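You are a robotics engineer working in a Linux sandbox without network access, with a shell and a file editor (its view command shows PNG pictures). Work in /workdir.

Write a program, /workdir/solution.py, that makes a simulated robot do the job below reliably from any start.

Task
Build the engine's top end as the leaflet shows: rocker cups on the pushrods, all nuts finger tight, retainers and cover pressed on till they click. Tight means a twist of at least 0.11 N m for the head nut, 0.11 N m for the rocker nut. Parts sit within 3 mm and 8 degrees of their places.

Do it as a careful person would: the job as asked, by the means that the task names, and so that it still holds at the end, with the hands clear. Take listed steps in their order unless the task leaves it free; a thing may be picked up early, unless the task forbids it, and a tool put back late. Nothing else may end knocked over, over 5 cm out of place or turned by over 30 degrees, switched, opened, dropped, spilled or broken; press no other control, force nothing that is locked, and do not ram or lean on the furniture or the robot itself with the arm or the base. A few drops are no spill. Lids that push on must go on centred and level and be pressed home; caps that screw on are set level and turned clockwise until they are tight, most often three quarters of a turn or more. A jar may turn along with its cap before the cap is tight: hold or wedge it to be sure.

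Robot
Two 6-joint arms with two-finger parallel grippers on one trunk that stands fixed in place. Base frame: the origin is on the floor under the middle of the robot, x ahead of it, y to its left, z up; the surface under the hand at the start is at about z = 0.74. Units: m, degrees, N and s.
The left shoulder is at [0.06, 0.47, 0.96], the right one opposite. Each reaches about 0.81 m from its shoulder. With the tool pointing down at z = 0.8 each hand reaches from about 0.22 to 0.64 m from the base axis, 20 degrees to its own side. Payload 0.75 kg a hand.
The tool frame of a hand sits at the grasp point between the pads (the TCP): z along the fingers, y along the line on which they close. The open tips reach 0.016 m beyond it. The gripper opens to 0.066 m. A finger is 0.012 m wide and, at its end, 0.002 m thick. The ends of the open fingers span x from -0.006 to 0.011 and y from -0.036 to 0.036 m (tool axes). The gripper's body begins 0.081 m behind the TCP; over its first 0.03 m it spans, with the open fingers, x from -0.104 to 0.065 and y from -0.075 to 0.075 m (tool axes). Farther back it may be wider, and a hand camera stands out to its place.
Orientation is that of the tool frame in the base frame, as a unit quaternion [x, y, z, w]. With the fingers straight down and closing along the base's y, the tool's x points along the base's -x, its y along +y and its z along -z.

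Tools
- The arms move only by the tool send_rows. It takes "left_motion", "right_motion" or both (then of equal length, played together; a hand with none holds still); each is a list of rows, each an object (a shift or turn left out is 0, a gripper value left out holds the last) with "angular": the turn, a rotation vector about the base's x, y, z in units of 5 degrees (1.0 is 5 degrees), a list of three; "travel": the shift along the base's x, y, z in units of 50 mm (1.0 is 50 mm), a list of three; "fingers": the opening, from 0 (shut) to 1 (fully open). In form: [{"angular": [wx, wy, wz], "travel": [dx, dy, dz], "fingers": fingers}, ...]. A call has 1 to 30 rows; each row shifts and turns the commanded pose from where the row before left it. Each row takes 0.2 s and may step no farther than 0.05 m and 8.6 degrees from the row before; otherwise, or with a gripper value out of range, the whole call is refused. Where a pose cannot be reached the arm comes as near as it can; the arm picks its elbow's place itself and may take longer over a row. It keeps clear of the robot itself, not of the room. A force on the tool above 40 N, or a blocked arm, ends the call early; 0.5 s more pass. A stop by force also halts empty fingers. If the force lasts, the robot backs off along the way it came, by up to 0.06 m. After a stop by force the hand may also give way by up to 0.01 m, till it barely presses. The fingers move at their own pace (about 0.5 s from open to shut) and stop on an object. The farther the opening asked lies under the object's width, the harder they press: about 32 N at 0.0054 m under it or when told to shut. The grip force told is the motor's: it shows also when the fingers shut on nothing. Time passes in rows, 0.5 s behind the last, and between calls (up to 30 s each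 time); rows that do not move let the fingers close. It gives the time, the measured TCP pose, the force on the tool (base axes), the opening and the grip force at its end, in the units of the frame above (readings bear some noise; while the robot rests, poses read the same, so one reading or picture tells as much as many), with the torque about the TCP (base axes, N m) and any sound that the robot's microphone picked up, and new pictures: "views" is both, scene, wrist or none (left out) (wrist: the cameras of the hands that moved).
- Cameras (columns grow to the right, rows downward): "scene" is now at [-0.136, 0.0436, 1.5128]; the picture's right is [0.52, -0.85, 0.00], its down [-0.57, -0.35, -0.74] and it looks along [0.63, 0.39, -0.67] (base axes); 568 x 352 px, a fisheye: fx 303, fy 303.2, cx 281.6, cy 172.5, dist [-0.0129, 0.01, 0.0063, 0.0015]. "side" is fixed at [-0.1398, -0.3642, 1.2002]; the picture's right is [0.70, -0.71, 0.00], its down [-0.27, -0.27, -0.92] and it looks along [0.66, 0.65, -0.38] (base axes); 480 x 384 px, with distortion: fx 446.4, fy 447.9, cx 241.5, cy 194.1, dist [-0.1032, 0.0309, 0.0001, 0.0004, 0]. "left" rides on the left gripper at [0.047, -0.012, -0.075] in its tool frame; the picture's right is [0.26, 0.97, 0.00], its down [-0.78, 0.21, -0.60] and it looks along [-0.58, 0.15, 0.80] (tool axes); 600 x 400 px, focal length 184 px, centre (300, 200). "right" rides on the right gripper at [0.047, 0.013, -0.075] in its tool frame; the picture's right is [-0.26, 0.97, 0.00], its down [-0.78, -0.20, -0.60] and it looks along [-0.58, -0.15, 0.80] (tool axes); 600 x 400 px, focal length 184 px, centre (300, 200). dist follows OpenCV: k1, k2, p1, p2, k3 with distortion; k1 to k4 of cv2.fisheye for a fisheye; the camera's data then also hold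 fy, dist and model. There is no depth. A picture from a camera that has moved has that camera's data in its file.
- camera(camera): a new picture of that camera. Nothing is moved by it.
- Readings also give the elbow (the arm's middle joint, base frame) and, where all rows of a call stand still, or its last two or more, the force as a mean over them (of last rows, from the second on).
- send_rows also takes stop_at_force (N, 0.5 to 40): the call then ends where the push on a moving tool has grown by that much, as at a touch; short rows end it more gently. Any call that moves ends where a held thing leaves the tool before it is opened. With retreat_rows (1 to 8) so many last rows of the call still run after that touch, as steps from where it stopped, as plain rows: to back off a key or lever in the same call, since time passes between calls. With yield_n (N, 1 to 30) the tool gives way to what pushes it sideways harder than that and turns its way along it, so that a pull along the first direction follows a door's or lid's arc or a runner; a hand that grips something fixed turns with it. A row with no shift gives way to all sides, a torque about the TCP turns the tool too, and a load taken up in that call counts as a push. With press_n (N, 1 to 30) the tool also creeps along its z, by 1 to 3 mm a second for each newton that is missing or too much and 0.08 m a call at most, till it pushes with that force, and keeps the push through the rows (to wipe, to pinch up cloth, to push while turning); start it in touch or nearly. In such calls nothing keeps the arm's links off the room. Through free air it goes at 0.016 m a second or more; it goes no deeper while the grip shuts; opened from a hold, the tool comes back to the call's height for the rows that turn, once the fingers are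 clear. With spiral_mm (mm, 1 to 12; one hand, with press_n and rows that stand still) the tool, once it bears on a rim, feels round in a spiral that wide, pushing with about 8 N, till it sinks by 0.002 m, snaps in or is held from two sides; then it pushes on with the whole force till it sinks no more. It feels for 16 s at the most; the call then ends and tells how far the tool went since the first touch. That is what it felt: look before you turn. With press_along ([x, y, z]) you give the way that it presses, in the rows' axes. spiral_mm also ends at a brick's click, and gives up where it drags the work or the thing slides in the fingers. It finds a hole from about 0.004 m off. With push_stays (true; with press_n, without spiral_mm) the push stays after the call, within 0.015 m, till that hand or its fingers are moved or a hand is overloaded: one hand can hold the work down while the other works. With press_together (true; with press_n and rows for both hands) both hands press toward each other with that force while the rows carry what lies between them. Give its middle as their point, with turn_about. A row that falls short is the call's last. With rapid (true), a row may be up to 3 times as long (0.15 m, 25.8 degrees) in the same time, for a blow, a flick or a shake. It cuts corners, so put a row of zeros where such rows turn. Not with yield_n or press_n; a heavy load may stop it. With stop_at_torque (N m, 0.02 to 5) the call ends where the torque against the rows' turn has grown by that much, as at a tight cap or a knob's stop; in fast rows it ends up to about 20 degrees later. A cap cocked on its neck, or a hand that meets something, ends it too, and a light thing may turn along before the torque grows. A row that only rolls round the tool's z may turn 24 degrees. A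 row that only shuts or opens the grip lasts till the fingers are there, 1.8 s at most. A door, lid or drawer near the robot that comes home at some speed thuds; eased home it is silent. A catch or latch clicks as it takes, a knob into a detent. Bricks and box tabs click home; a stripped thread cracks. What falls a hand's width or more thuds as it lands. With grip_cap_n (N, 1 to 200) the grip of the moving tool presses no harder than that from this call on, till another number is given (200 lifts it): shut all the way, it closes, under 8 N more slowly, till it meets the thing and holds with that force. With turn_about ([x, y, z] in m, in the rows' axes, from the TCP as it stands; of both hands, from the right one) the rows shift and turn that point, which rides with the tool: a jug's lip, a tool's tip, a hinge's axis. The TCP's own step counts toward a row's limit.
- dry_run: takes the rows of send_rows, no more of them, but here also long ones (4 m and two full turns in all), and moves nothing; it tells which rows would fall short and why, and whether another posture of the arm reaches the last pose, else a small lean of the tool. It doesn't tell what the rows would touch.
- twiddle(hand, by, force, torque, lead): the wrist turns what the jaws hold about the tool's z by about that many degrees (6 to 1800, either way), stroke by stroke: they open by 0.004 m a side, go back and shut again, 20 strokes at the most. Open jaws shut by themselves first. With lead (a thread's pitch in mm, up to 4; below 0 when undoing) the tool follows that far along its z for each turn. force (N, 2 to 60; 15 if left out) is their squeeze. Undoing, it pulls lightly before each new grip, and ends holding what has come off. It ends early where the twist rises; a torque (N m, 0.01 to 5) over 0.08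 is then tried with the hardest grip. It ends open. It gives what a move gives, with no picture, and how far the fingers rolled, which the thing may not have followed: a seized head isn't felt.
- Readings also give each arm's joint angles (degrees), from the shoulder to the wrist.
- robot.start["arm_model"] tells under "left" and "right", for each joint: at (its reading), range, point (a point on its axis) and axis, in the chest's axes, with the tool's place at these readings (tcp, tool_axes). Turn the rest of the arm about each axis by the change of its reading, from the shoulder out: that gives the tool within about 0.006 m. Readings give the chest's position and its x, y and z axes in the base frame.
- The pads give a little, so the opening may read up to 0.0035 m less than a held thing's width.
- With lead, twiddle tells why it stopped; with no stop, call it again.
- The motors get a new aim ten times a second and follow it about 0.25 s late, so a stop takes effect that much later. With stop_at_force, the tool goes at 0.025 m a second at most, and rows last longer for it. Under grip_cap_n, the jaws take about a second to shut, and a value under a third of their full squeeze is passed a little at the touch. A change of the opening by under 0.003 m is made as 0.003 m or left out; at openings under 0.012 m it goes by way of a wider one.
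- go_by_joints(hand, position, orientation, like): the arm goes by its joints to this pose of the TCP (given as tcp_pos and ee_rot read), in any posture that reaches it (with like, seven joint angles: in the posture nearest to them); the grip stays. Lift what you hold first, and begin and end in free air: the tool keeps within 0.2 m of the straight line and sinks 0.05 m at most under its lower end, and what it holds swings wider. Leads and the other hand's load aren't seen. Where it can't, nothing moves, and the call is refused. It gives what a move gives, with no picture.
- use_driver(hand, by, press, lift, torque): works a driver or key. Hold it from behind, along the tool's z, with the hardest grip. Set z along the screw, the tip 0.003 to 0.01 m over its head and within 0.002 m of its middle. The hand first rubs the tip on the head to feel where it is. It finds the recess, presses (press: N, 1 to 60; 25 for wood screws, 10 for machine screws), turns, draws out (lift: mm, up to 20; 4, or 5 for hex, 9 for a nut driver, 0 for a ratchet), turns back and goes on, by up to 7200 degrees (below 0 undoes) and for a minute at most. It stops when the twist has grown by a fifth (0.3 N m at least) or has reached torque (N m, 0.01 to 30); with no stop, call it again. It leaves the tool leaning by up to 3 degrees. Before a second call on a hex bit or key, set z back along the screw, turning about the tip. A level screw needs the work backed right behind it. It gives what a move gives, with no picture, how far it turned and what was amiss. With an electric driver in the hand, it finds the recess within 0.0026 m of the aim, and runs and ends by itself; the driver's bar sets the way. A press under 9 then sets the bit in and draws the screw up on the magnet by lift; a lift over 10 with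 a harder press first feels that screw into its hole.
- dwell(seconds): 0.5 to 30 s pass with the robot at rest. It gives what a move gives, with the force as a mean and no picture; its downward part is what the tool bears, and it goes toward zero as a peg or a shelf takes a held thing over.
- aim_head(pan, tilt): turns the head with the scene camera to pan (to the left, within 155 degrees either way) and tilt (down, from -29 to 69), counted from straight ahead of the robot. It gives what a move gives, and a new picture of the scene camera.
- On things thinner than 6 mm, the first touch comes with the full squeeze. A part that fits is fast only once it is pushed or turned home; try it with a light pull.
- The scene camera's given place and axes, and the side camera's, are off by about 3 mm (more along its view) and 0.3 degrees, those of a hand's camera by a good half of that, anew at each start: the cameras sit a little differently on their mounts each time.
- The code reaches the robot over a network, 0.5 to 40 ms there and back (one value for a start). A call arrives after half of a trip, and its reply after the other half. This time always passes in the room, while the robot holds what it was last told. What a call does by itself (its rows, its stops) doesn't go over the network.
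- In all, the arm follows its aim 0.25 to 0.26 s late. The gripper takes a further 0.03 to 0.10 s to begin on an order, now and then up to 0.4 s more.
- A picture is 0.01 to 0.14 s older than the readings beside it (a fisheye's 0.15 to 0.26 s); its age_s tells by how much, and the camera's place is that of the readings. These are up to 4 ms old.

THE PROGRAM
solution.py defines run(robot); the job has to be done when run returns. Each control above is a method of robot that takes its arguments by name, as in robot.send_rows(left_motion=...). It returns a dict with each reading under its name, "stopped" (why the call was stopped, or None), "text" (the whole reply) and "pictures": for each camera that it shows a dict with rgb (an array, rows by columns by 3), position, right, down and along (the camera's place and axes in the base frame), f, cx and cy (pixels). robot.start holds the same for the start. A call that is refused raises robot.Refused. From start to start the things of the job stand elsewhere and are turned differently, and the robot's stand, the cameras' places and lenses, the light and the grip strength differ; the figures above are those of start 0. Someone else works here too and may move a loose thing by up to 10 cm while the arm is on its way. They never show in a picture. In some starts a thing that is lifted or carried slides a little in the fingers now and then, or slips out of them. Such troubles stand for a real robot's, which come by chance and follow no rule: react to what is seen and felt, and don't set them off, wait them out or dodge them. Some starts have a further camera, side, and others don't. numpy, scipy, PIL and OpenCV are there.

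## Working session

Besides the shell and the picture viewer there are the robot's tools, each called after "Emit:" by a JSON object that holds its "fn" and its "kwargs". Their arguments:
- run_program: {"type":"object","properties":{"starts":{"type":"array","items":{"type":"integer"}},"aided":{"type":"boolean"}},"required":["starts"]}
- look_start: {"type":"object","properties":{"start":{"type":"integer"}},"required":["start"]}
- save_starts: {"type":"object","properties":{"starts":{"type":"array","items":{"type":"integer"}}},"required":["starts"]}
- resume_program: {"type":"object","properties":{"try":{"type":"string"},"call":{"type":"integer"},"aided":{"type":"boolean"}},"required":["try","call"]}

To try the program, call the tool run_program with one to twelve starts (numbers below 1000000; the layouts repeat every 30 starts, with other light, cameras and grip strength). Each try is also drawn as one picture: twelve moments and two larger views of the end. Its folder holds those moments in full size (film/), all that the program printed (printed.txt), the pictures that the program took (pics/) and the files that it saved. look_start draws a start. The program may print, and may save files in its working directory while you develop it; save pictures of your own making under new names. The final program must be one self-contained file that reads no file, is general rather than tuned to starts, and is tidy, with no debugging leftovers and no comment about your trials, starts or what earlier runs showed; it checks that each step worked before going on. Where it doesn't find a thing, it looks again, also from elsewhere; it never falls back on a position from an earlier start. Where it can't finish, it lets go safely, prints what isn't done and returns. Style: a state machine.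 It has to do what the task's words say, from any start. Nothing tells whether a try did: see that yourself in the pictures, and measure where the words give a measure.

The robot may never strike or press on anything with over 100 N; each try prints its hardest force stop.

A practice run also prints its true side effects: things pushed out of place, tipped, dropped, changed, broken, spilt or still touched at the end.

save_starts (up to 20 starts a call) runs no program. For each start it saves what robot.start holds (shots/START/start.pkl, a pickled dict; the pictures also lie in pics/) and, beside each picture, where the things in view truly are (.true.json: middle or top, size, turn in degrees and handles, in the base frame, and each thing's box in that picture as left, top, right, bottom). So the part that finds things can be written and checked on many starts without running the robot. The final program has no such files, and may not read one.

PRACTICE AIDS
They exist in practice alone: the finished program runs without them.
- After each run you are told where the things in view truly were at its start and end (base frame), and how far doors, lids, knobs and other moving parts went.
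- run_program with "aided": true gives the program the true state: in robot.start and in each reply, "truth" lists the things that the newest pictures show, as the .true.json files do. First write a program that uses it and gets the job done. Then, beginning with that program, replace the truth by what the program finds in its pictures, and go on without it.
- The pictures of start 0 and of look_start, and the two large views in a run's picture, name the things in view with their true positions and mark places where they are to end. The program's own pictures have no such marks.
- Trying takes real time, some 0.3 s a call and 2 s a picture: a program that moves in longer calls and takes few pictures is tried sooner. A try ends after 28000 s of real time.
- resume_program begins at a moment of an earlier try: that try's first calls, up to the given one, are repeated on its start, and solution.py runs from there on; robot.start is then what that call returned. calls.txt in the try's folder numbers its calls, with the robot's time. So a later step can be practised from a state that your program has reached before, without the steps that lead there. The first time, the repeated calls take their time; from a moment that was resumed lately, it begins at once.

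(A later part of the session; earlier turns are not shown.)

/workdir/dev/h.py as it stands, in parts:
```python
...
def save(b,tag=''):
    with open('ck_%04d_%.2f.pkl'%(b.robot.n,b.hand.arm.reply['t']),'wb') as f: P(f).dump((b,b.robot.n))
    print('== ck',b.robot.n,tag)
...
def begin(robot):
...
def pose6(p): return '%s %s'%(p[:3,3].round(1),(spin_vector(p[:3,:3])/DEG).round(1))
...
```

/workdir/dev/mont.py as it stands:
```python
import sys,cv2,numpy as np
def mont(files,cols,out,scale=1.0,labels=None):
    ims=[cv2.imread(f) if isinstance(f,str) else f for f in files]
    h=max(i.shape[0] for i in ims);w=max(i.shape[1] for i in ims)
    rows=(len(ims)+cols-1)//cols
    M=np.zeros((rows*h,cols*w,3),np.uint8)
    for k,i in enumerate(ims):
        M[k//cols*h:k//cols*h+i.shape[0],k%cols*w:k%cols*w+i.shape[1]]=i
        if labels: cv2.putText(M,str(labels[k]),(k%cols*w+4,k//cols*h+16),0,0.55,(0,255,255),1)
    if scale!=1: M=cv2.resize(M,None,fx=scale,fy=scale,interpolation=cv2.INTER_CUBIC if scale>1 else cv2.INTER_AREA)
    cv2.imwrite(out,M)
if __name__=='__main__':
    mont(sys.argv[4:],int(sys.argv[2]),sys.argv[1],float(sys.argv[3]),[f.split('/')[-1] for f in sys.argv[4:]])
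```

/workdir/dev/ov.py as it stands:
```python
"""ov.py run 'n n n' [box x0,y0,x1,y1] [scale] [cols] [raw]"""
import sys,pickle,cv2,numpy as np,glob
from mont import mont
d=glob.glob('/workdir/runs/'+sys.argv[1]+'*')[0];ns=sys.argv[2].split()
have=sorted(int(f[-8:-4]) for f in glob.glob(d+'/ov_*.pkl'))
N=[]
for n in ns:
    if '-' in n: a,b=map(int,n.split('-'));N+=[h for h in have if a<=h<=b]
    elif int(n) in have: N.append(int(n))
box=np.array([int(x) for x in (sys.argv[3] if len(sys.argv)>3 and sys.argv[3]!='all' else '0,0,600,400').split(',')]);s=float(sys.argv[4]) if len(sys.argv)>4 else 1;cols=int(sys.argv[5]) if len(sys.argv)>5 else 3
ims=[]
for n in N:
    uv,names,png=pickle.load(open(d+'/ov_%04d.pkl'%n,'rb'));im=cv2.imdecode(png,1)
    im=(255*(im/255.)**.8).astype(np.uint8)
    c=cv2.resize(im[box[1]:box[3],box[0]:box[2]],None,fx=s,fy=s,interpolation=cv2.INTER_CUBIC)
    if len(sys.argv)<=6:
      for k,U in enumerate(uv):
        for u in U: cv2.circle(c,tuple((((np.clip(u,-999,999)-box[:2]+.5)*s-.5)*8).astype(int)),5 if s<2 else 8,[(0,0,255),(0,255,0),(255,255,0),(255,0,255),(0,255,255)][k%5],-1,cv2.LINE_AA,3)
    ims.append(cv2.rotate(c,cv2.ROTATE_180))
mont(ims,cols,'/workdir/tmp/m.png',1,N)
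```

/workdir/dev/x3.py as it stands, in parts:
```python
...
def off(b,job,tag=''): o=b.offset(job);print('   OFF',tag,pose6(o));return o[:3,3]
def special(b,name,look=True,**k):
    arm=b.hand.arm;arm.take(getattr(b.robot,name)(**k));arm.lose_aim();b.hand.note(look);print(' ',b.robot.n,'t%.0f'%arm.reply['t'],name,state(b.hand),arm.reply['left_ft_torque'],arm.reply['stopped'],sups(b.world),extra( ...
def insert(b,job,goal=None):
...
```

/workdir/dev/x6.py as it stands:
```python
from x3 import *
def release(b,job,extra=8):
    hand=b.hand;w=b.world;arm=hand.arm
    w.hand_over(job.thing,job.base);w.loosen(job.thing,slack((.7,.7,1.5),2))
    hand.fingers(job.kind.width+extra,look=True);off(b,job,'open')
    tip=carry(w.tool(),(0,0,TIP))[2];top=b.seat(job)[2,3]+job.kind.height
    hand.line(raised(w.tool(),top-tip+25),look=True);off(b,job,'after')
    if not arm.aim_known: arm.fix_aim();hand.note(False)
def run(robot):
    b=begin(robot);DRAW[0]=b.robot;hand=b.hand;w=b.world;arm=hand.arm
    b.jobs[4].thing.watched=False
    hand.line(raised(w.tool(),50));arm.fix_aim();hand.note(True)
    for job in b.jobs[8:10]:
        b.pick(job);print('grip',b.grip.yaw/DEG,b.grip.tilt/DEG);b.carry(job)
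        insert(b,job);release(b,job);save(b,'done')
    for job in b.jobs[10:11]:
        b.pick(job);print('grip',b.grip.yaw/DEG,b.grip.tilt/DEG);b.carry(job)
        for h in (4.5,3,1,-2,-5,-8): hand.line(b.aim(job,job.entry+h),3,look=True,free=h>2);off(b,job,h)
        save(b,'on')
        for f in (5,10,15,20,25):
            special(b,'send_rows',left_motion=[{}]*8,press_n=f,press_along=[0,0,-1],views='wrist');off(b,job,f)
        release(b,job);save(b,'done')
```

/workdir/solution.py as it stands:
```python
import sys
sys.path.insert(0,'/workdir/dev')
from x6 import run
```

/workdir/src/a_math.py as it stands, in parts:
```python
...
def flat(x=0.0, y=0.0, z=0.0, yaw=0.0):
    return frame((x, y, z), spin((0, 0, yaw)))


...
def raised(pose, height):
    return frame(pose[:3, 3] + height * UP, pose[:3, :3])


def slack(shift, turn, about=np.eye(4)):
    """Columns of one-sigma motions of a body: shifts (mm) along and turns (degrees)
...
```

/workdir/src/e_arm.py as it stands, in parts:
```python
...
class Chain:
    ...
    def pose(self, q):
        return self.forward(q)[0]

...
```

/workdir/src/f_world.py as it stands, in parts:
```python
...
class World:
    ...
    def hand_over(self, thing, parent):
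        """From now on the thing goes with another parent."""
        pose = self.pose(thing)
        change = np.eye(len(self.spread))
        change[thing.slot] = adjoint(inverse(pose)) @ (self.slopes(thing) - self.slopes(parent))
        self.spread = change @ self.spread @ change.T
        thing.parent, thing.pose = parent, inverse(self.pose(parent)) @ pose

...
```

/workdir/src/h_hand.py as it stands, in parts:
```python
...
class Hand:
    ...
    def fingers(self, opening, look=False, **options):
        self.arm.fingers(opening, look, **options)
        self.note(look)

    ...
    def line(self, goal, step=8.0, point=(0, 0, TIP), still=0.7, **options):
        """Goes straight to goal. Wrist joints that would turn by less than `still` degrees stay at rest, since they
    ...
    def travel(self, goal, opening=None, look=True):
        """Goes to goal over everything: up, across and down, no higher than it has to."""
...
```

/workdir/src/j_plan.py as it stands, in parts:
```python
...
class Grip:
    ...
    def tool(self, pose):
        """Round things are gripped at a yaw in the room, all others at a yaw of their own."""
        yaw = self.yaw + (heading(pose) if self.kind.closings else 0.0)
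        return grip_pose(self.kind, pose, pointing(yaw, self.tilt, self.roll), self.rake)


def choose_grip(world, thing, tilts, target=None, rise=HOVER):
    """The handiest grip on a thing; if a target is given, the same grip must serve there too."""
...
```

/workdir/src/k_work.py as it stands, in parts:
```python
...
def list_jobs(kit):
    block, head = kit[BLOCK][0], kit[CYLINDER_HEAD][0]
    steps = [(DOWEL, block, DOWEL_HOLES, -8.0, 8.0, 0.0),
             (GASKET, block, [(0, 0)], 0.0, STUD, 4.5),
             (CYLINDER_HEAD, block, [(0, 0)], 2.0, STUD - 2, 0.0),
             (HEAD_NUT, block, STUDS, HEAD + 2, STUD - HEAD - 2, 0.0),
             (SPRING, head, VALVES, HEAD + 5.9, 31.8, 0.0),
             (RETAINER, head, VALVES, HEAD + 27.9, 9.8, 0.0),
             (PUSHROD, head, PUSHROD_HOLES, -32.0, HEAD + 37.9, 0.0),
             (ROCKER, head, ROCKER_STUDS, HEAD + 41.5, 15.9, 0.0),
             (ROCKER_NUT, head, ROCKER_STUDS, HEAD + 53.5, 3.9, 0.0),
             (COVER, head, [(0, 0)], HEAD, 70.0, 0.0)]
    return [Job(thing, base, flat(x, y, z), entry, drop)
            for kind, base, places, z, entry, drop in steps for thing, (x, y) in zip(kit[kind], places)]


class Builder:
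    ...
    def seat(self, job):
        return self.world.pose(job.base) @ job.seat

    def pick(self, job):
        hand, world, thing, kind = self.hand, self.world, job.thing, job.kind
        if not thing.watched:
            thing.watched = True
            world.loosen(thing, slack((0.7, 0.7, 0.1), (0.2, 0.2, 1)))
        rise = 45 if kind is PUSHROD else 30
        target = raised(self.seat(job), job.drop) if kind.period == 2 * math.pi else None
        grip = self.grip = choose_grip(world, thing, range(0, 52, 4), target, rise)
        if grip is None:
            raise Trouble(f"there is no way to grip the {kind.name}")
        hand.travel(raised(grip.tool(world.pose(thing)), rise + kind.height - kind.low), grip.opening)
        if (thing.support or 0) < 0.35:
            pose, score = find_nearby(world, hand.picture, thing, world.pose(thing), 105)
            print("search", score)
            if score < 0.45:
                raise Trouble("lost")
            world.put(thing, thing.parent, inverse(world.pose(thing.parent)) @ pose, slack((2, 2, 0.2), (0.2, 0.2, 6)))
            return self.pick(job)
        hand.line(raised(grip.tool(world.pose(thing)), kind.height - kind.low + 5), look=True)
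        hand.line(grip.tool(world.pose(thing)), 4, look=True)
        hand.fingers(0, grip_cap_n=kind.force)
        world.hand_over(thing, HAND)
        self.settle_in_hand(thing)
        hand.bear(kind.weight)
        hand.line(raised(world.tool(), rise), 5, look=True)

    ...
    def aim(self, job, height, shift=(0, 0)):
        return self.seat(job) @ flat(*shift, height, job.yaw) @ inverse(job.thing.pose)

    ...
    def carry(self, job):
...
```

```bash
cd /workdir; head -64 runs/018_start0/printed.txt | cut -c1-200 | sed 's/block:.*head:/head:/'; python3 dev/ov.py 018 "104 105 107 111 113 116 118 139 142 148 152 155" 210,100,390,260 2.6 4
```

```text
resumed /workdir/runs/017_start0/ck_0098_420.40.pkl
  99 t423 line err [ 2.3 -1.5  2. ] [-0.2 -0.6 -0. ] F[ 0. -1. -2.] gap 0.0/25N   
  103 t432 travel err [-0.2 -1.2 -0.4] [-0.2  0.2 -0.1] F[-5.  4.  0.] gap 31.0/0N tray:0.63 spring:0.83  
  104 t434 line err [-0.2 -0.1  0.1] [-0.6 -0.1  0. ] F[ 1. -1.  1.] gap 31.0/0N tray:0.58 spring:0.76  
  105 t436 line err [-0.  -0.  -0.3] [-0.6  0.1  0.1] F[-1.  1.  1.] gap 31.0/0N tray:0.50 spring:0.70  
  106 t438 fingers  F[-6.  4.  2.] gap 18.4/32N   left_mean force: [-3.64, 3.07, 1.71]
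  107 t440 line err [-1.4  1.5 -1.4] [ 0.3  0.1 -0.2] F[ 0.  0. -2.] gap 18.4/32N tray:0.58 spring:0.70 held [ 1.9  0.2 23.7] [-109.2  140.9   -2.4] 
grip -36.0 0.0
  108 t446 travel err [1.1 1.9 1.4] [ 0.2  0.  -0. ] F[ 0. -1.  1.] gap 18.4/32N head:0.76 spring:0.65 held [ 1.8  0.2 23.7] [-109.1  140.8   -3. ] 
  109 t448 line err [0.5 1.1 2.1] [ 0.4 -0.1 -0. ] F[ 1. -0.  2.] gap 18.4/32N head:0.76 spring:0.61 held [ 1.8  0.3 23.8] [-109.1  140.8   -3.2] 
   OFF  [-1.1  0.5 39.9] [ 0.2  0.4 -0. ]
  110 t449 line err [ 0.2 -0.9 -0.5] [ 0.7  0.4 -0.3] F[-2.  1.  0.] gap 18.4/32N head:0.80 spring:0.59 held [ 1.7  0.3 23.8] [-109.1  140.8   -3.4] 
   OFF 4.5 [ 0.8  0.2 35.8] [-0.3  0.7 -0.3]
  111 t451 line err [-0.4 -0.4 -0.2] [ 0.6 -0.1 -0.1] F[ 3. -2. -1.] gap 18.4/32N head:0.78 spring:0.61 held [ 1.7  0.3 23.8] [-109.1  140.8   -3.5] 
   OFF 3.5 [ 0.3 -0.4 35.1] [ 0.2  0.7 -0.1]
  112 t452 line err [-1.   0.4 -0.3] [ 0.2 -0.2  0.4] F[0. 0. 2.] gap 18.4/31N head:0.78 spring:0.61 held [ 1.7  0.3 23.8] [-109.1  140.8   -3.6] 
   OFF 27.8 [-0.4 -1.  27.5] [0.3 0.2 0.4]
  113 t454 line err [-0.6  1.  -1.2] [ 0.7  0.2 -0. ] F[-0.  0.  0.] gap 18.4/32N head:0.77 spring:0.59 held [ 1.7  0.3 23.9] [-109.1  140.9   -3.7] 
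   OFF 18.8 [-1.1 -0.6 17.6] [-0.2  0.7 -0. ]
  114 t456 line err [-0.5  0.1  0.8] [0.2 0.2 0.3] F[0. 0. 1.] gap 18.4/32N head:0.73 spring:0.67 held [ 1.7  0.3 23.9] [-109.1  140.9   -3.8] 
   OFF 9.8 [-0.1 -0.5 10.6] [-0.1  0.3  0.3]
  115 t458 line err [-0.2  0.1  0.6] [0.2 0.  0.4] F[1. 0. 1.] gap 18.4/32N head:0.67 spring:0.75 held [ 1.7  0.4 23.9] [-109.1  140.9   -3.9] 
   OFF 0.8000000000000007 [-0.2 -0.2  1.4] [0.  0.3 0.4]
  116 t459 line err [-0.   0.2  2.1] [ 0.3 -0.   0.4] F[-4.  1.  5.] gap 18.4/32N head:0.66 spring:0.74 held [ 1.7  0.4 23.9] [-109.1  140.9   -3.9] 
   OFF -1.0 [-0.2 -0.   1.1] [0.1 0.3 0.4]
  117 t461 fingers  F[ 2. -1.  1.] gap 27.4/0N head:0.66 spring:0.68  left_mean force: [1.21, -0.26, 1.56]
   OFF open [-0.3  0.1  0.9] [2.6 0.9 0.4]
  118 t463 line err [-1.4  1.1 -1.3] [ 0.   0.4 -0.2] F[-1. -0. -2.] gap 27.4/0N head:0.78 spring:0.92  
   OFF after [-0.3  0.2  0.8] [2.5 1.  0.4]
== ck 118 done
  119 t470 travel err [-1.7 -1.8  0.6] [-0.3  0.2  0.5] F[ 2. -1.  2.] gap 31.3/0N tray:0.69 spring:0.75  
  120 t472 line err [-1.5 -0.7 -0.3] [-0.   0.1 -0. ] F[ 0. -0.  1.] gap 31.3/0N tray:0.70 spring:0.54  
  121 t474 line err [-1.7  0.7 -0.9] [ 0.2  0.2 -0.1] F[-2.  1.  1.] gap 31.3/0N tray:0.74 spring:0.61  
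  122 t475 fingers  F[ 1. -1.  7.] gap 18.7/33N   left_mean force: [0.22, -0.72, 4.92]
  123 t477 line err [-1.4  1.2 -0.3] [ 0.   0.2 -0.1] F[-0. -0. -1.] gap 18.7/32N tray:0.71 spring:0.49 held [ 4.5  0.  24.1] [  75.3 -155.2   -5.8] 
grip -59.99999999999999 8.0
  124 t483 travel err [1.9 1.  1.7] [ 0.4 -0.3 -0.3] F[ 0. -1.  2.] gap 18.7/32N head:0.76 spring:0.74 spring:0.41 held [ 4.5  0.  24.1] [  75.3 -155.2   -5.8] 
  125 t485 line err [ 0.1  0.  -0.3] [ 0.2 -0.2 -0.7] F[0. 0. 1.] gap 18.7/32N head:0.77 spring:0.71 spring:0.39 held [ 4.5  0.  24.1] [  75.3 -155.2   -5.8] 
   OFF  [-0.1  0.1 37.5] [ 0.3  0.1 29.3]
  126 t487 line err [-0.   0.1 -1.3] [ 0.3  0.  -0.6] F[-3.  1.  0.] gap 18.7/33N head:0.75 spring:0.75 spring:0.41 held [ 4.5  0.  24.1] [  75.3 -155.2   -5.8] 
   OFF 4.5 [-0.2 -0.  35. ] [ 0.1  0.3 29.4]
  127 t488 line err [ 0.4 -0.2  0.4] [ 0.3  0.1 -0.7] F[ 1. -0.  2.] gap 18.7/32N head:0.75 spring:0.68 spring:0.43 held [ 4.5  0.  24.1] [  75.3 -155.2   -5.8] 
   OFF 27.8 [ 0.1  0.5 28.2] [-0.   0.3 29.4]
  128 t490 line err [ 0.8 -0.4  0.4] [ 0.2  0.  -0.7] F[ 0. -0.  1.] gap 18.7/32N head:0.72 spring:0.71 spring:0.45 held [ 4.2 -0.  24.1] [  75.5 -155.7   -5.5] 
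   OFF 18.8 [ 0.4  1.1 19.2] [ 0.5 -0.  29.3]
  129 t492 line err [ 0.8 -0.4  0.7] [ 0.2 -0.2 -0.8] F[ 2. -1.  2.] gap 18.7/32N head:0.70 spring:0.66 spring:0.47 held [ 4.  -0.1 24. ] [  75.7 -156.    -5.3] 
   OFF 9.8 [ 0.3  1.  10.6] [ 0.6 -0.  29.2]
  130 t494 line err [ 1.6 -0.6  6.1] [ 0.2 -0.7 -0.8] F[-2.  1.  9.] gap 18.7/33N head:0.65 spring:0.69 spring:0.45 held [ 4.  -0.1 24. ] [  75.7 -156.    -5.3] 
   OFF 0.8000000000000007 [0.5 1.7 6.9] [ 0.7 -0.  29.2]
  131 t497 send_rows F[-3.  1.  7.] gap 18.7/32N [0.0, -0.08, -0.02] stopped in row 5 (left hand): it sank and bears again, or is held from two sides; the commanded pose is now the measured one block:
   OFF spiral [0.4 1.3 0.6] [ 0.5  0.1 29.1]
  132 t498 line err [ 0.5 -0.2  1.9] [ 0.3 -0.2 -0.9] F[-2.  0. -1.] gap 18.7/32N head:0.66 spring:0.55 spring:0.45 held [ 3.8  0.  24.1] [  75.7 -156.1   -5. ] 
   OFF -1.0 [0.  0.8 0.8] [ 0.5  0.4 29.1]
  133 t499 fingers  F[ 0. -0.  0.] gap 27.7/0N head:0.66 spring:0.48 spring:0.64  left_mean force: [-0.12, 0.19, 0.12]
   OFF open [-0.1  0.2  1.3] [ 3.4 -0.4 29.1]
  134 t501 line err [ 4.2 -2.7  7.3] [-0.4 -1.1 -0. ] F[ 1. -0. -3.] gap 27.7/0N head:0.78 spring:0.77 spring:0.82  
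   OFF after [-0.   0.2  1.1] [ 3.1 -0.5 29.1]
== ck 135 done
  136 t508 travel err [ 1.2 -1.8  1.3] [-0.2 -0.3 -0.2] F[ 1. -0.  2.] gap 31.7/0N block:0.76 tray:0.58 retaine:0.85  
  137 t510 line err [-0.2 -0.7  1.6] [-0.2 -0.3 -0.3] F[ 1. -1.  2.] gap 31.7/0N block:0.77 tray:0.61 retaine:0.85  
  138 t512 line err [ 0.3 -1.4  0.3] [ 0.  -0.1 -0.2] F[-3.  2.  1.] gap 31.7/0N block:0.71 tray:0.63 retaine:0.80  
  139 t513 fingers  F[-4.  2.  1.] gap 18.7/32N   left_mean force: [-3.58, 3.18, 0.99]
  140 t515 line err [ 0.6 -0.9 -0.3] [ 0.2  0.2 -0. ] F[ 2. -2. -2.] gap 18.7/32N block:0.78 tray:0.62 retaine:0.71 held [ 4.8  0.  17.1] [ 109.6 -142.4   -0.3] 
grip -36.0 0.0
```

View /workdir/tmp/m.png

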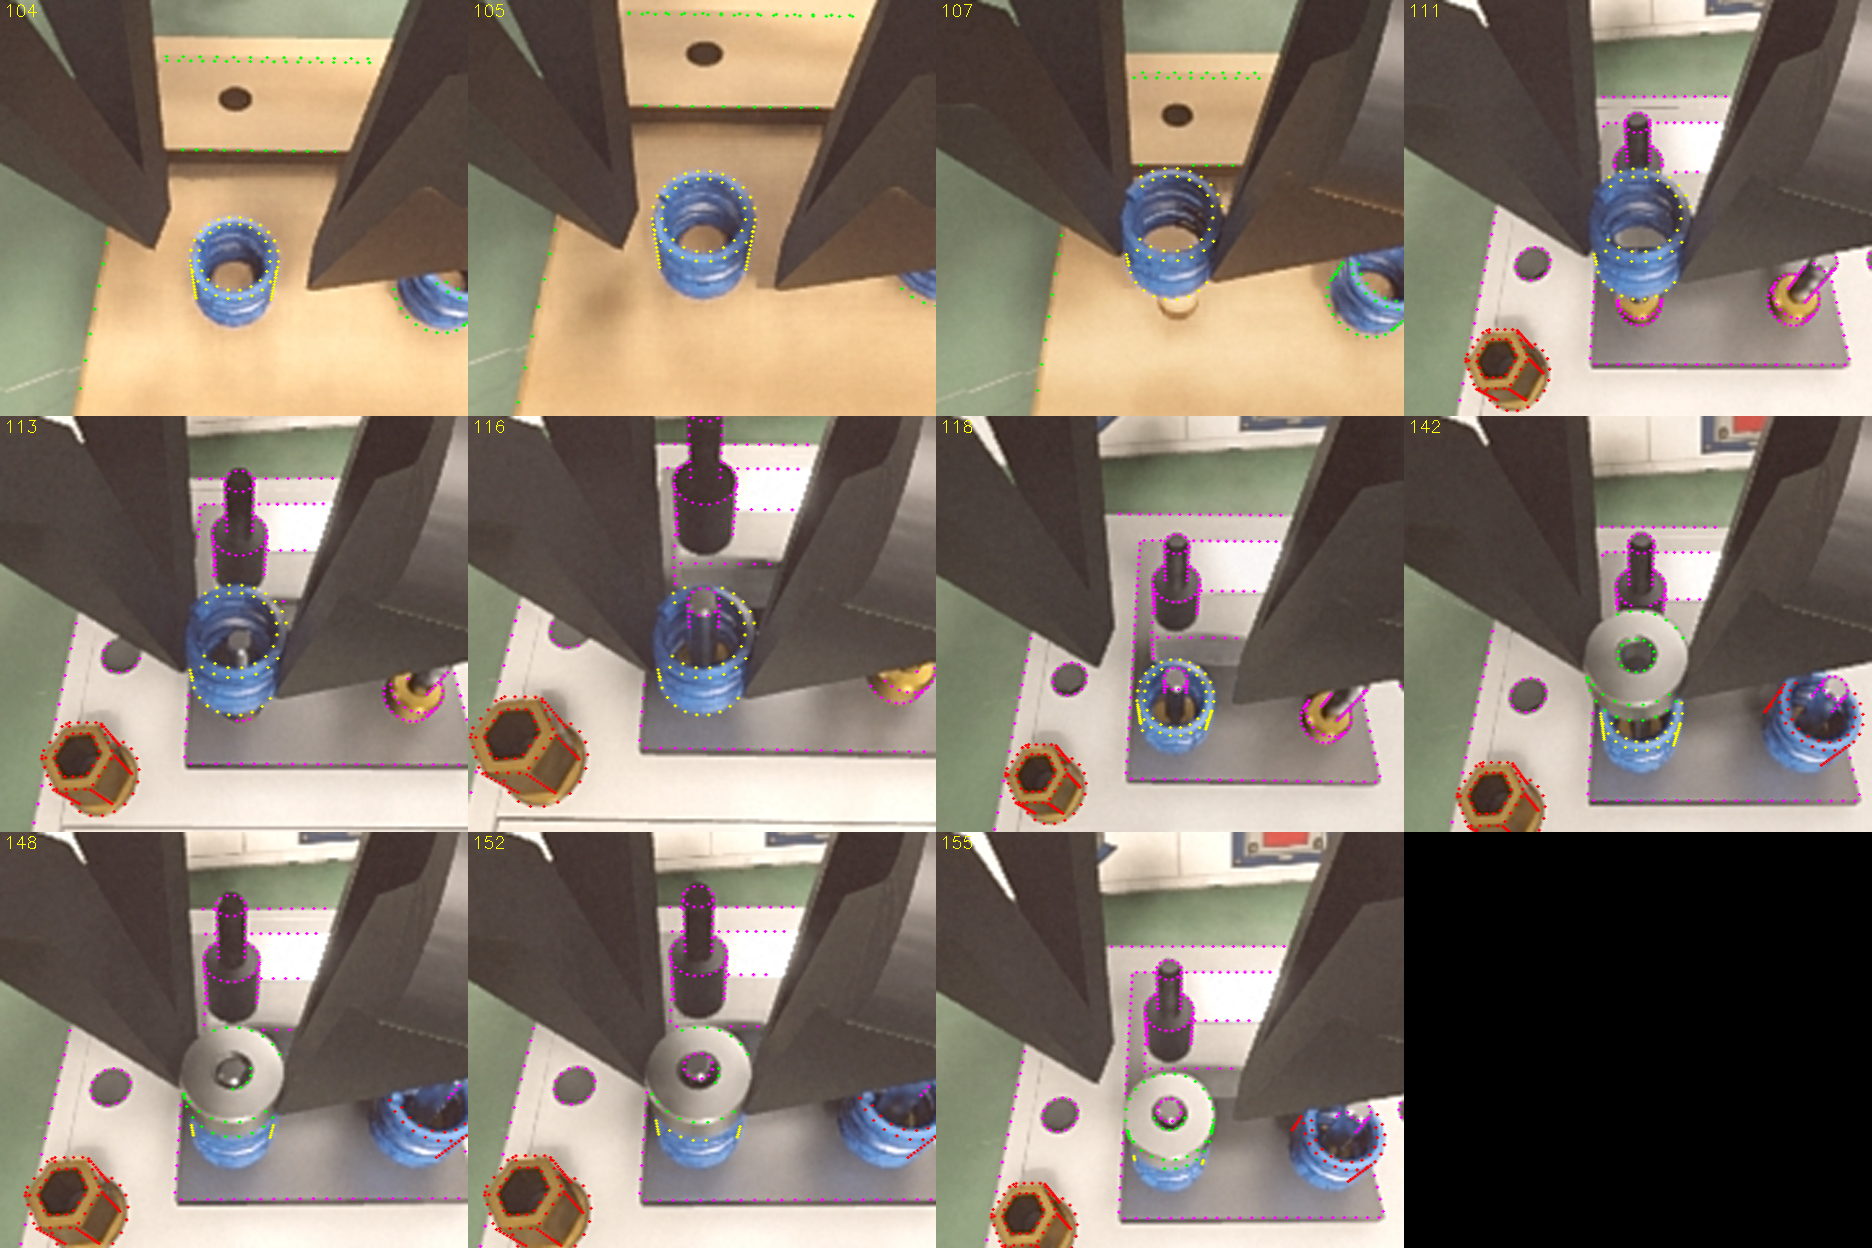

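```bash
cd /workdir; cat > dev/x7.py <<'E'
from x6 import *
def run(robot):
    b=begin(robot);DRAW[0]=b.robot;hand=b.hand;w=b.world;arm=hand.arm
    def settle(j): w.put(j.thing,j.base,j.seat@flat(yaw=j.yaw),slack(.3,.3));j.thing.watched=False
    for j in b.jobs[8:11]: settle(j)
    for job in b.jobs[11:12]:
        b.pick(job);print('grip',b.grip.yaw/DEG,b.grip.tilt/DEG);b.carry(job)
        for h in (4.5,3,-2,-8): hand.line(b.aim(job,job.entry+h),3,look=True,free=h>2);off(b,job,h)
        for f in (15,17,19,21,25):
            special(b,'send_rows',left_motion=[{}]*8,press_n=f,press_along=[0,0,-1],views='wrist');off(b,job,f)
        release(b,job);settle(job);save(b,'done')
    for job in b.jobs[12:14]:
        b.pick(job);print('grip',b.grip.yaw/DEG,b.grip.tilt/DEG);save(b,'picked');b.carry(job)
        insert(b,job);release(b,job);save(b,'done')
E
sed -i 's/x6/x7/' solution.py; sed -i 's/rise = 45 if kind is PUSHROD else 30/rise = 50 if kind is PUSHROD else 30/' src/k_work.py
```

```text
(no output)
```

Emit:
{"fn": "resume_program", "kwargs": {"try": "018_start0", "call": 156}}

```text
start 0: the program ran to its end; ended at 683 s after 61 calls; force stops 0; side effects: none; picture: runs/019_start0/film.png
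truly, at the start (base frame, m): locating dowel middle [0.566, 0.089, 0.76], turned -111.0 degrees; locating dowel middle [0.548, 0.042, 0.76], turned -111.0 degrees; copper head gasket middle [0.355, 0.532, 0.755], turned -76.0 degrees; cylinder head middle [0.53, 0.536, 0.784], turned -76.0 degrees; valve spring middle [0.51, 0.11, 0.761], turned -111.0 degrees; engine pushrod middle [0.522, -0.023, 0.805], turned -111.0 degrees; rocker arm middle [0.444, 0.018, 0.757], turned -111.0 degrees; valve spring middle [0.492, 0.064, 0.761], turned -111.0 degrees; engine pushrod middle [0.503, -0.075, 0.805], turned -111.0 degrees; rocker arm middle [0.427, -0.024, 0.757], turned -111.0 degrees; head nut middle [0.398, 0.153, 0.761], turned -111.0 degrees; head nut middle [0.377, 0.099, 0.761], turned -111.0 degrees; head nut middle [0.356, 0.045, 0.761], turned -111.0 degrees; head nut middle [0.335, -0.009, 0.761], turned -111.0 degrees; spring retainer middle [0.454, 0.132, 0.754], turned -111.0 degrees; rocker nut middle [0.439, -0.074, 0.757], turned -111.0 degrees
truly, at the end (base frame, m): copper head gasket middle [0.455, 0.339, 0.823], turned -90.0 degrees; cylinder head middle [0.45, 0.34, 0.868], turned -90.0 degrees; valve spring middle [0.43, 0.361, 0.871], turned -89.0 degrees; engine pushrod middle [0.481, 0.36, 0.841], turned -66.0 degrees; rocker arm middle [0.443, 0.017, 0.757], turned -111.0 degrees; valve spring middle [0.43, 0.318, 0.871], turned -55.0 degrees; engine pushrod middle [0.481, 0.319, 0.841], turned -56.0 degrees; rocker arm middle [0.427, -0.025, 0.757], turned -111.0 degrees; head nut middle [0.412, 0.394, 0.865], turned -85.0 degrees; head nut middle [0.376, 0.099, 0.761], turned -111.0 degrees; head nut middle [0.356, 0.045, 0.761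], turned -111.0 degrees; head nut middle [0.335, -0.009, 0.761], turned -111.0 degrees; spring retainer middle [0.43, 0.361, 0.886], turned -88.0 degrees; rocker nut middle [0.438, -0.074, 0.757], turned -111.0 degrees; spring retainer middle [0.43, 0.319, 0.887], turned -95.0 degrees; rocker nut middle [0.382, -0.052, 0.757], turned -111.0 degrees
FF 3.5 [-1.3  0.5 72.6] [-0.   0.1 30.2]
  206 t662 line err [0.8 1.2 0.3] [ 0.  -0.1  0.2] F[-1.  0.  1.] gap 4.7/32N head:0.66 pushrod:0.56 pushrod:0.62 held [60.4  0.3 81.4] [  77.  -124.2  -25.7] 
   OFF 2.5 [-1.2  0.9 72.2] [ 0.   0.  30.2]
  207 t664 line err [0.9 1.2 0.3] [0.1 0.  0.2] F[ 1. -1.  1.] gap 4.7/32N head:0.64 pushrod:0.54 pushrod:0.67 held [60.4  0.3 81.5] [  77.  -124.2  -25.7] 
   OFF 65.5 [-1.3  0.9 65.8] [-0.   0.1 30.2]
  208 t666 line err [0.9 1.2 1. ] [0.1 0.  0.2] F[0. 0. 1.] gap 4.7/32N head:0.61 pushrod:0.46 pushrod:0.64 held [60.4  0.3 81.5] [  77.  -124.2  -25.7] 
   OFF 56.5 [-1.3  0.8 57.5] [-0.   0.1 30.2]
  209 t668 line err [0.3 1.3 0.5] [0.  0.  0.2] F[ 0. -1.  2.] gap 4.7/32N block:0.56 head:0.55 pushrod:0.51 pushrod:0.61 held [60.4  0.3 81.5] [  76.9 -124.1  -25.8] 
   OFF 47.5 [-1.4  0.3 47.9] [-0.   0.  30.2]
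  210 t670 line err [ 0.1  1.2 -0.7] [-0.   0.   0.2] F[0. 0. 2.] gap 4.7/32N block:0.53 head:0.54 pushrod:0.52 pushrod:0.60 held [60.4  0.3 81.5] [  76.9 -124.1  -25.8] 
   OFF 38.5 [-1.2  0.1 37.8] [-0.   0.  30.2]
  211 t672 line err [ 0.8  1.3 -0.9] [-0.2  0.   0.1] F[1. 0. 1.] gap 4.7/32N block:0.47 head:0.47 pushrod:0.57 pushrod:0.55 held [60.4  0.3 81.5] [  76.9 -124.1  -25.8] 
   OFF 29.5 [-0.9  0.7 28.6] [-0.1 -0.2 30.1]
  212 t673 line err [0.6 1.2 0.1] [-0.3 -0.  -0.1] F[ 2. -1.  2.] gap 4.7/32N head:0.48 pushrod:0.62 pushrod:0.44 held [60.4  0.3 81.5] [  76.9 -124.1  -25.8] 
   OFF 20.5 [-0.8  0.7 20.6] [-0.  -0.3 29.9]
  213 t675 line err [ 0.3  1.  -0.2] [ 0.   0.1 -0.1] F[ 1. -1.  2.] gap 4.7/32N tray:0.41 head:0.47 pushrod:0.61 pushrod:0.41 held [60.4  0.3 81.5] [  76.9 -124.1  -25.8] 
   OFF 11.5 [-1.1  0.1 11.3] [-0.1  0.1 29.9]
  214 t677 line err [-0.3  1.  -0.4] [-0.3 -0.1 -0.1] F[ 1. -2.  2.] gap 4.7/32N tray:0.45 head:0.45 pushrod:0.76 held [60.4  0.3 81.5] [  76.9 -124.1  -25.8] 
   OFF 2.5 [-0.5 -0.1  2.1] [ 0.  -0.3 29.9]
  215 t679 line err [0.6 0.7 0.2] [-0.2 -0.2 -0.1] F[-4.  3.  1.] gap 4.7/32N tray:0.40 head:0.45 pushrod:0.79 held [60.4  0.3 81.5] [  76.9 -124.1  -25.8] 
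   OFF -1.0 [-0.5  0.9 -0.8] [ 0.1 -0.2 29.9]
  216 t680 fingers  F[ 1. -1.  0.] gap 13.7/0N tray:0.53 head:0.43 pushrod:0.84 pushrod:0.66  left_mean force: [0.38, -0.36, -0.15]
   OFF open [-0.6  0.8 -2. ] [ 1.5 -0.1 29.9]
  217 t683 line err [-1.2 -1.3  0.5] [-0.4  0.  -0.2] F[ 1.  0. -3.] gap 13.7/0N block:0.58 head:0.55 pushrod:0.54 pushrod:0.49  
   OFF after [-0.7  0.8 -1.8] [ 2.  -0.2 29.9]
== ck 217 done
```

```bash
cd /workdir; sed -n '10,75p' runs/019_start0/printed.txt | cut -c1-200 | sed 's/block:.*head:/head:/' | grep -v '^  1[89][0-9].*line err.*held' ; python3 dev/ov.py 019 "173 174 175 177 178 179 181 183 186 190 194 217" 150,80,450,330 1.6 4
```

```text
  164 t571 line err [-1.2 -0.1  1. ] [ 0.2 -0.1 -0. ] F[-1. -0.  1.] gap 18.7/32N head:0.70 retaine:0.47 held [ 2.1  0.1 15.3] [  94.6 -152.5   -0.4] 
   OFF 4.5 [ 0.1 -1.2 15.3] [ 0.   0.3 -0.1]
  165 t572 line err [-0.4 -0.2  0.4] [0.2 0.  0.1] F[-2. -0.  1.] gap 18.7/32N head:0.70 retaine:0.51 held [ 2.1  0.1 15.3] [  94.5 -152.4   -0.5] 
   OFF 3 [ 0.2 -0.5 13.3] [-0.2  0.2  0.1]
  166 t574 line err [-0.5  0.1 -1.2] [0.3 0.1 0.1] F[ 1. -1.  0.] gap 18.7/32N head:0.68 retaine:0.49 held [ 2.1  0.1 15.2] [  94.4 -152.2   -0.8] 
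   OFF -2 [-0.1 -0.5  6.6] [-0.3  0.4  0.1]
  167 t575 line err [ 0.2 -0.1 -0.4] [ 0.3 -0.1  0. ] F[ 1. -0. 12.] gap 18.7/32N head:0.69 retaine:0.54 held [ 2.1  0.1 15.2] [  94.4 -152.2   -0.8] 
   OFF -8 [0.  0.2 1.5] [0.1 0.3 0. ]
  168 t577 send_rows F[-1.  0. 16.] gap 18.7/32N [0.02, 0.08, -0.01] None head:0.66 retaine:0.55 left_mean force: [-1.26, 0.38, 15.96]
   OFF 15 [0.3 0.7 1. ] [0.4 0.1 0. ]
  169 t580 send_rows F[-1.  1. 19.] gap 18.7/32N [0.03, 0.22, 0.05] None head:0.66 retaine:0.55 left_mean force: [-1.57, 0.62, 17.76]
   OFF 17 [0.3 0.7 1.1] [0.5 0.1 0. ]
  170 t582 send_rows F[-3.  2. 20.] gap 18.7/32N [0.1, 0.25, 0.0] None head:0.66 retaine:0.54 left_mean force: [-2.59, 1.38, 19.91]
   OFF 19 [0.3 0.8 1. ] [0.6 0.1 0. ]
  171 t584 send_rows F[-2.  1. 22.] gap 18.7/32N [0.01, 0.27, 0.04] None head:0.67 retaine:0.49 left_mean force: [-3.6, 1.86, 21.65]
   OFF 21 [0.3 0.8 1.1] [0.6 0.  0. ]
  172 t587 send_rows F[-5.  2. 25.] gap 18.7/32N [0.01, 0.28, -0.01] None head:0.67 retaine:0.51 left_mean force: [-5.94, 2.57, 25.9]
   OFF 25 [0.3 0.8 1.1] [ 0.8 -0.1  0. ]
  173 t589 fingers  F[ 0. -0.  1.] gap 27.7/0N head:0.65 retaine:0.73  left_mean force: [-0.52, -0.04, 1.22]
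   OFF open [-0.1 -0.   1.8] [ 2.5 -1.6 -0. ]
  174 t591 line err [ -2.5   1.6 -11.3] [0.3 0.9 0.3] F[-1.  1. -3.] gap 27.7/0N head:0.73 retaine:0.79  
   OFF after [-0.1  0.   1.7] [ 2.3 -1.8 -0. ]
== ck 175 done
  176 t598 travel err [ 0.6  1.5 -6.1] [0.  0.4 0.5] F[-5.  6. -2.] gap 19.4/0N tray:0.66 pushrod:0.59  
  177 t600 line err [-1.   0.5 -2.5] [-0.1  0.5  0.4] F[ 1. -1.  1.] gap 19.4/0N tray:0.73 pushrod:0.66  
  178 t602 line err [-0.7 -0.3  0.5] [-0.2  0.4  0.4] F[ 1. -1.  1.] gap 19.4/0N tray:0.73 pushrod:0.79  
  179 t604 fingers  F[0. 1. 2.] gap 4.3/32N   left_mean force: [-1.15, 1.61, 1.1]
grip -48.0 28.0
== ck 180 picked
  181 t612 travel err [2.  0.4 4.9] [-0.1 -0.7 -0.3] F[ 3. -2. -0.] gap 4.3/32N tray:0.44 head:0.79 pushrod:0.49 held [43.1 -0.1 87.5] [  82.4 -132.1  -20.2] 
   OFF  [-0.  -0.2 75. ] [-0.3 -0.  20.5]
   OFF 4.5 [ 0.7 -0.1 74. ] [-0.3  0.  20.4]
   OFF 3.5 [ 0.8 -0.8 72.3] [-0.5  0.  20.5]
   OFF 2.5 [ 1.2 -0.8 72.4] [ 0.2  0.1 19.7]
   OFF 65.5 [ 0.9 -0.1 64.3] [-0.2  0.2 19.7]
   OFF 56.5 [ 0.7 -0.2 56.2] [-0.1  0.2 19.6]
   OFF 47.5 [ 1.1  0.3 46.5] [-0.4  0.  20.3]
   OFF 38.5 [ 1.1 -0.2 36.7] [-0.3 -0.  20.1]
   OFF 29.5 [ 0.7  0.  30.1] [-0.1 -0.1 20.1]
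   OFF 20.5 [-1.   0.2 21.4] [ 0.2  0.5 19.4]
   OFF 11.5 [ 0.8  0.3 10.6] [-0.1  0.1 19.9]
   OFF 2.5 [1.1 0.9 2.5] [-0.   0.  19.9]
   OFF -1.0 [ 1.1  1.7 -0.1] [ 0.2 -0.1 20. ]
  195 t635 fingers  F[ 2. -0.  1.] gap 13.7/0N tray:0.57 head:0.47 pushrod:0.59  left_mean force: [1.31, -0.37, 1.01]
   OFF open [ 1.   1.8 -0.1] [ 0.2 -0.2 19.9]
  196 t638 line err [-2.   0.1 -2.1] [-0.1  0.2  0. ] F[ 0.  0. -2.] gap 13.7/0N tray:0.57 head:0.68 pushrod:0.65  
   OFF after [ 1.   1.7 -1.1] [ 2.4 -0.5 19.9]
== ck 196 done
  197 t643 travel err [-2.8  1.7 -3.6] [0.4 0.7 0.5] F[-6.  6. -1.] gap 19.8/0N tray:0.78 pushrod:0.74  
  198 t645 line err [-0.6 -1.4 -1.6] [0.  0.3 0.1] F[ 2. -1.  1.] gap 19.8/0N tray:0.71 pushrod:0.77  
  199 t648 line err [-1.2 -1.  -0.5] [-0.   0.2  0.1] F[ 0. -1.  1.] gap 19.8/0N tray:0.81 pushrod:0.84  
  200 t649 fingers  F[ 2. -3.  8.] gap 4.3/32N   left_mean force: [1.46, -1.29, 3.04]
```

View /workdir/tmp/m.png

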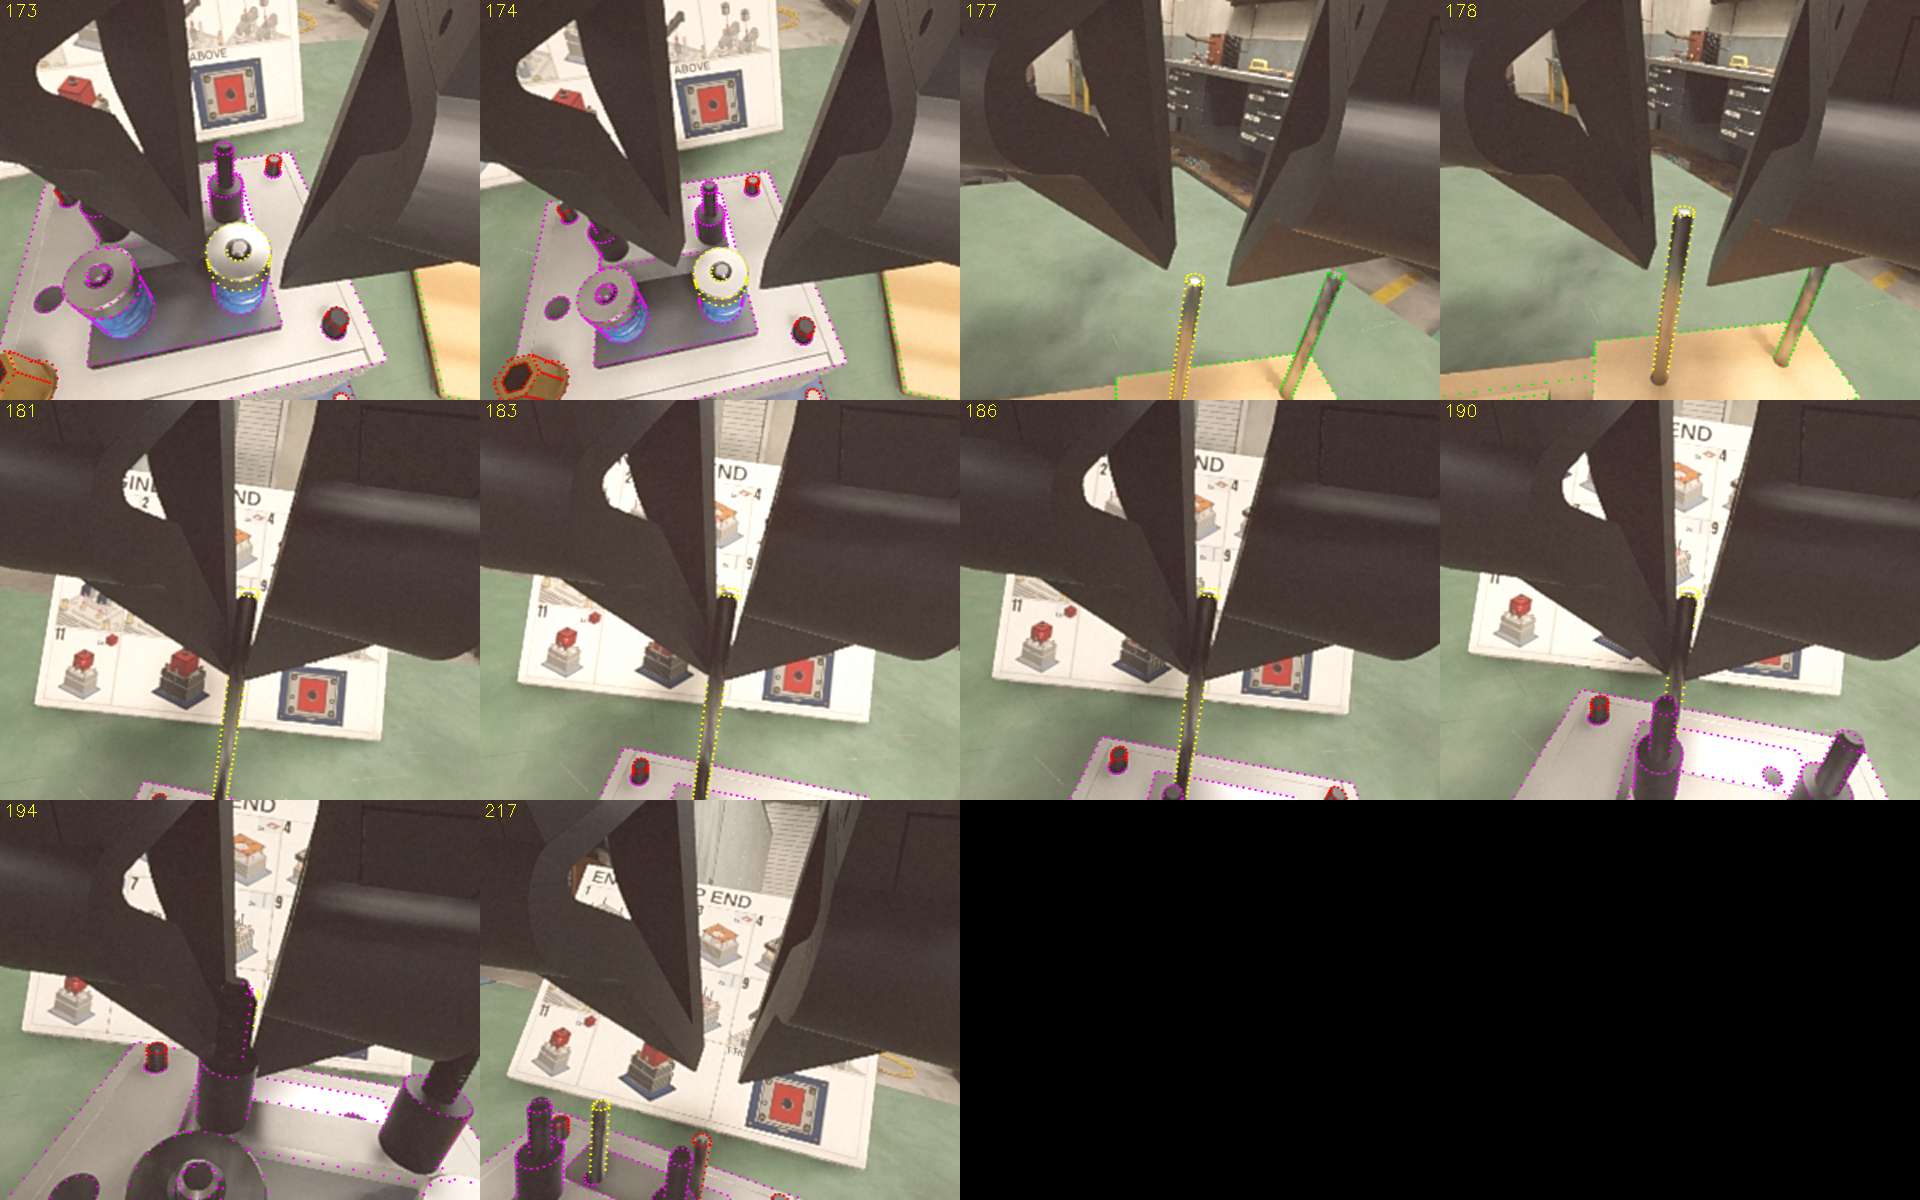

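```bash
cd /workdir; sed -i 's/(PUSHROD, head, PUSHROD_HOLES, -32.0, HEAD + 37.9, 0.0)/(PUSHROD, head, PUSHROD_HOLES, -37.0, HEAD + 42.9, 0.0)/' src/k_work.py; cat > dev/x8.py <<'E'
from x6 import *
def run(robot):
    b=begin(robot);DRAW[0]=b.robot;hand=b.hand;w=b.world;arm=hand.arm
    def settle(j): w.put(j.thing,j.base,j.seat@flat(yaw=j.yaw),slack(.3,.3));j.thing.watched=False
    for j,n in zip(b.jobs[12:14],list_jobs(b.kit)[12:14]): j.seat=n.seat;settle(j)
    job=b.jobs[11];th=job.thing;RETAINER.low=3.5;th.watched=True;w.put(th,job.base,job.seat@flat(z=1.5),slack(.5,.5))
    g=choose_grip(w,th,[0]);hand.travel(raised(g.tool(w.pose(th)),30),g.opening)
    for h in (10,0,0): hand.line(raised(g.tool(w.pose(th)),h),4,look=True)
    hand.fingers(0,look=True);w.hand_over(th,HAND);print(pose6(th.pose));off(b,job)
    for f in (15,19,23,27):
        special(b,'send_rows',left_motion=[{}]*8,press_n=f,press_along=[0,0,-1],views='wrist');off(b,job,f)
    release(b,job);settle(job);save(b,'done')
    for job in b.jobs[14:16]:
        b.pick(job);print('grip',b.grip.yaw/DEG,b.grip.tilt/DEG);save(b,'picked');b.carry(job)
        insert(b,job);release(b,job);save(b,'done')
E
sed -i 's/x7/x8/' solution.py
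```

```text
(no output)
```

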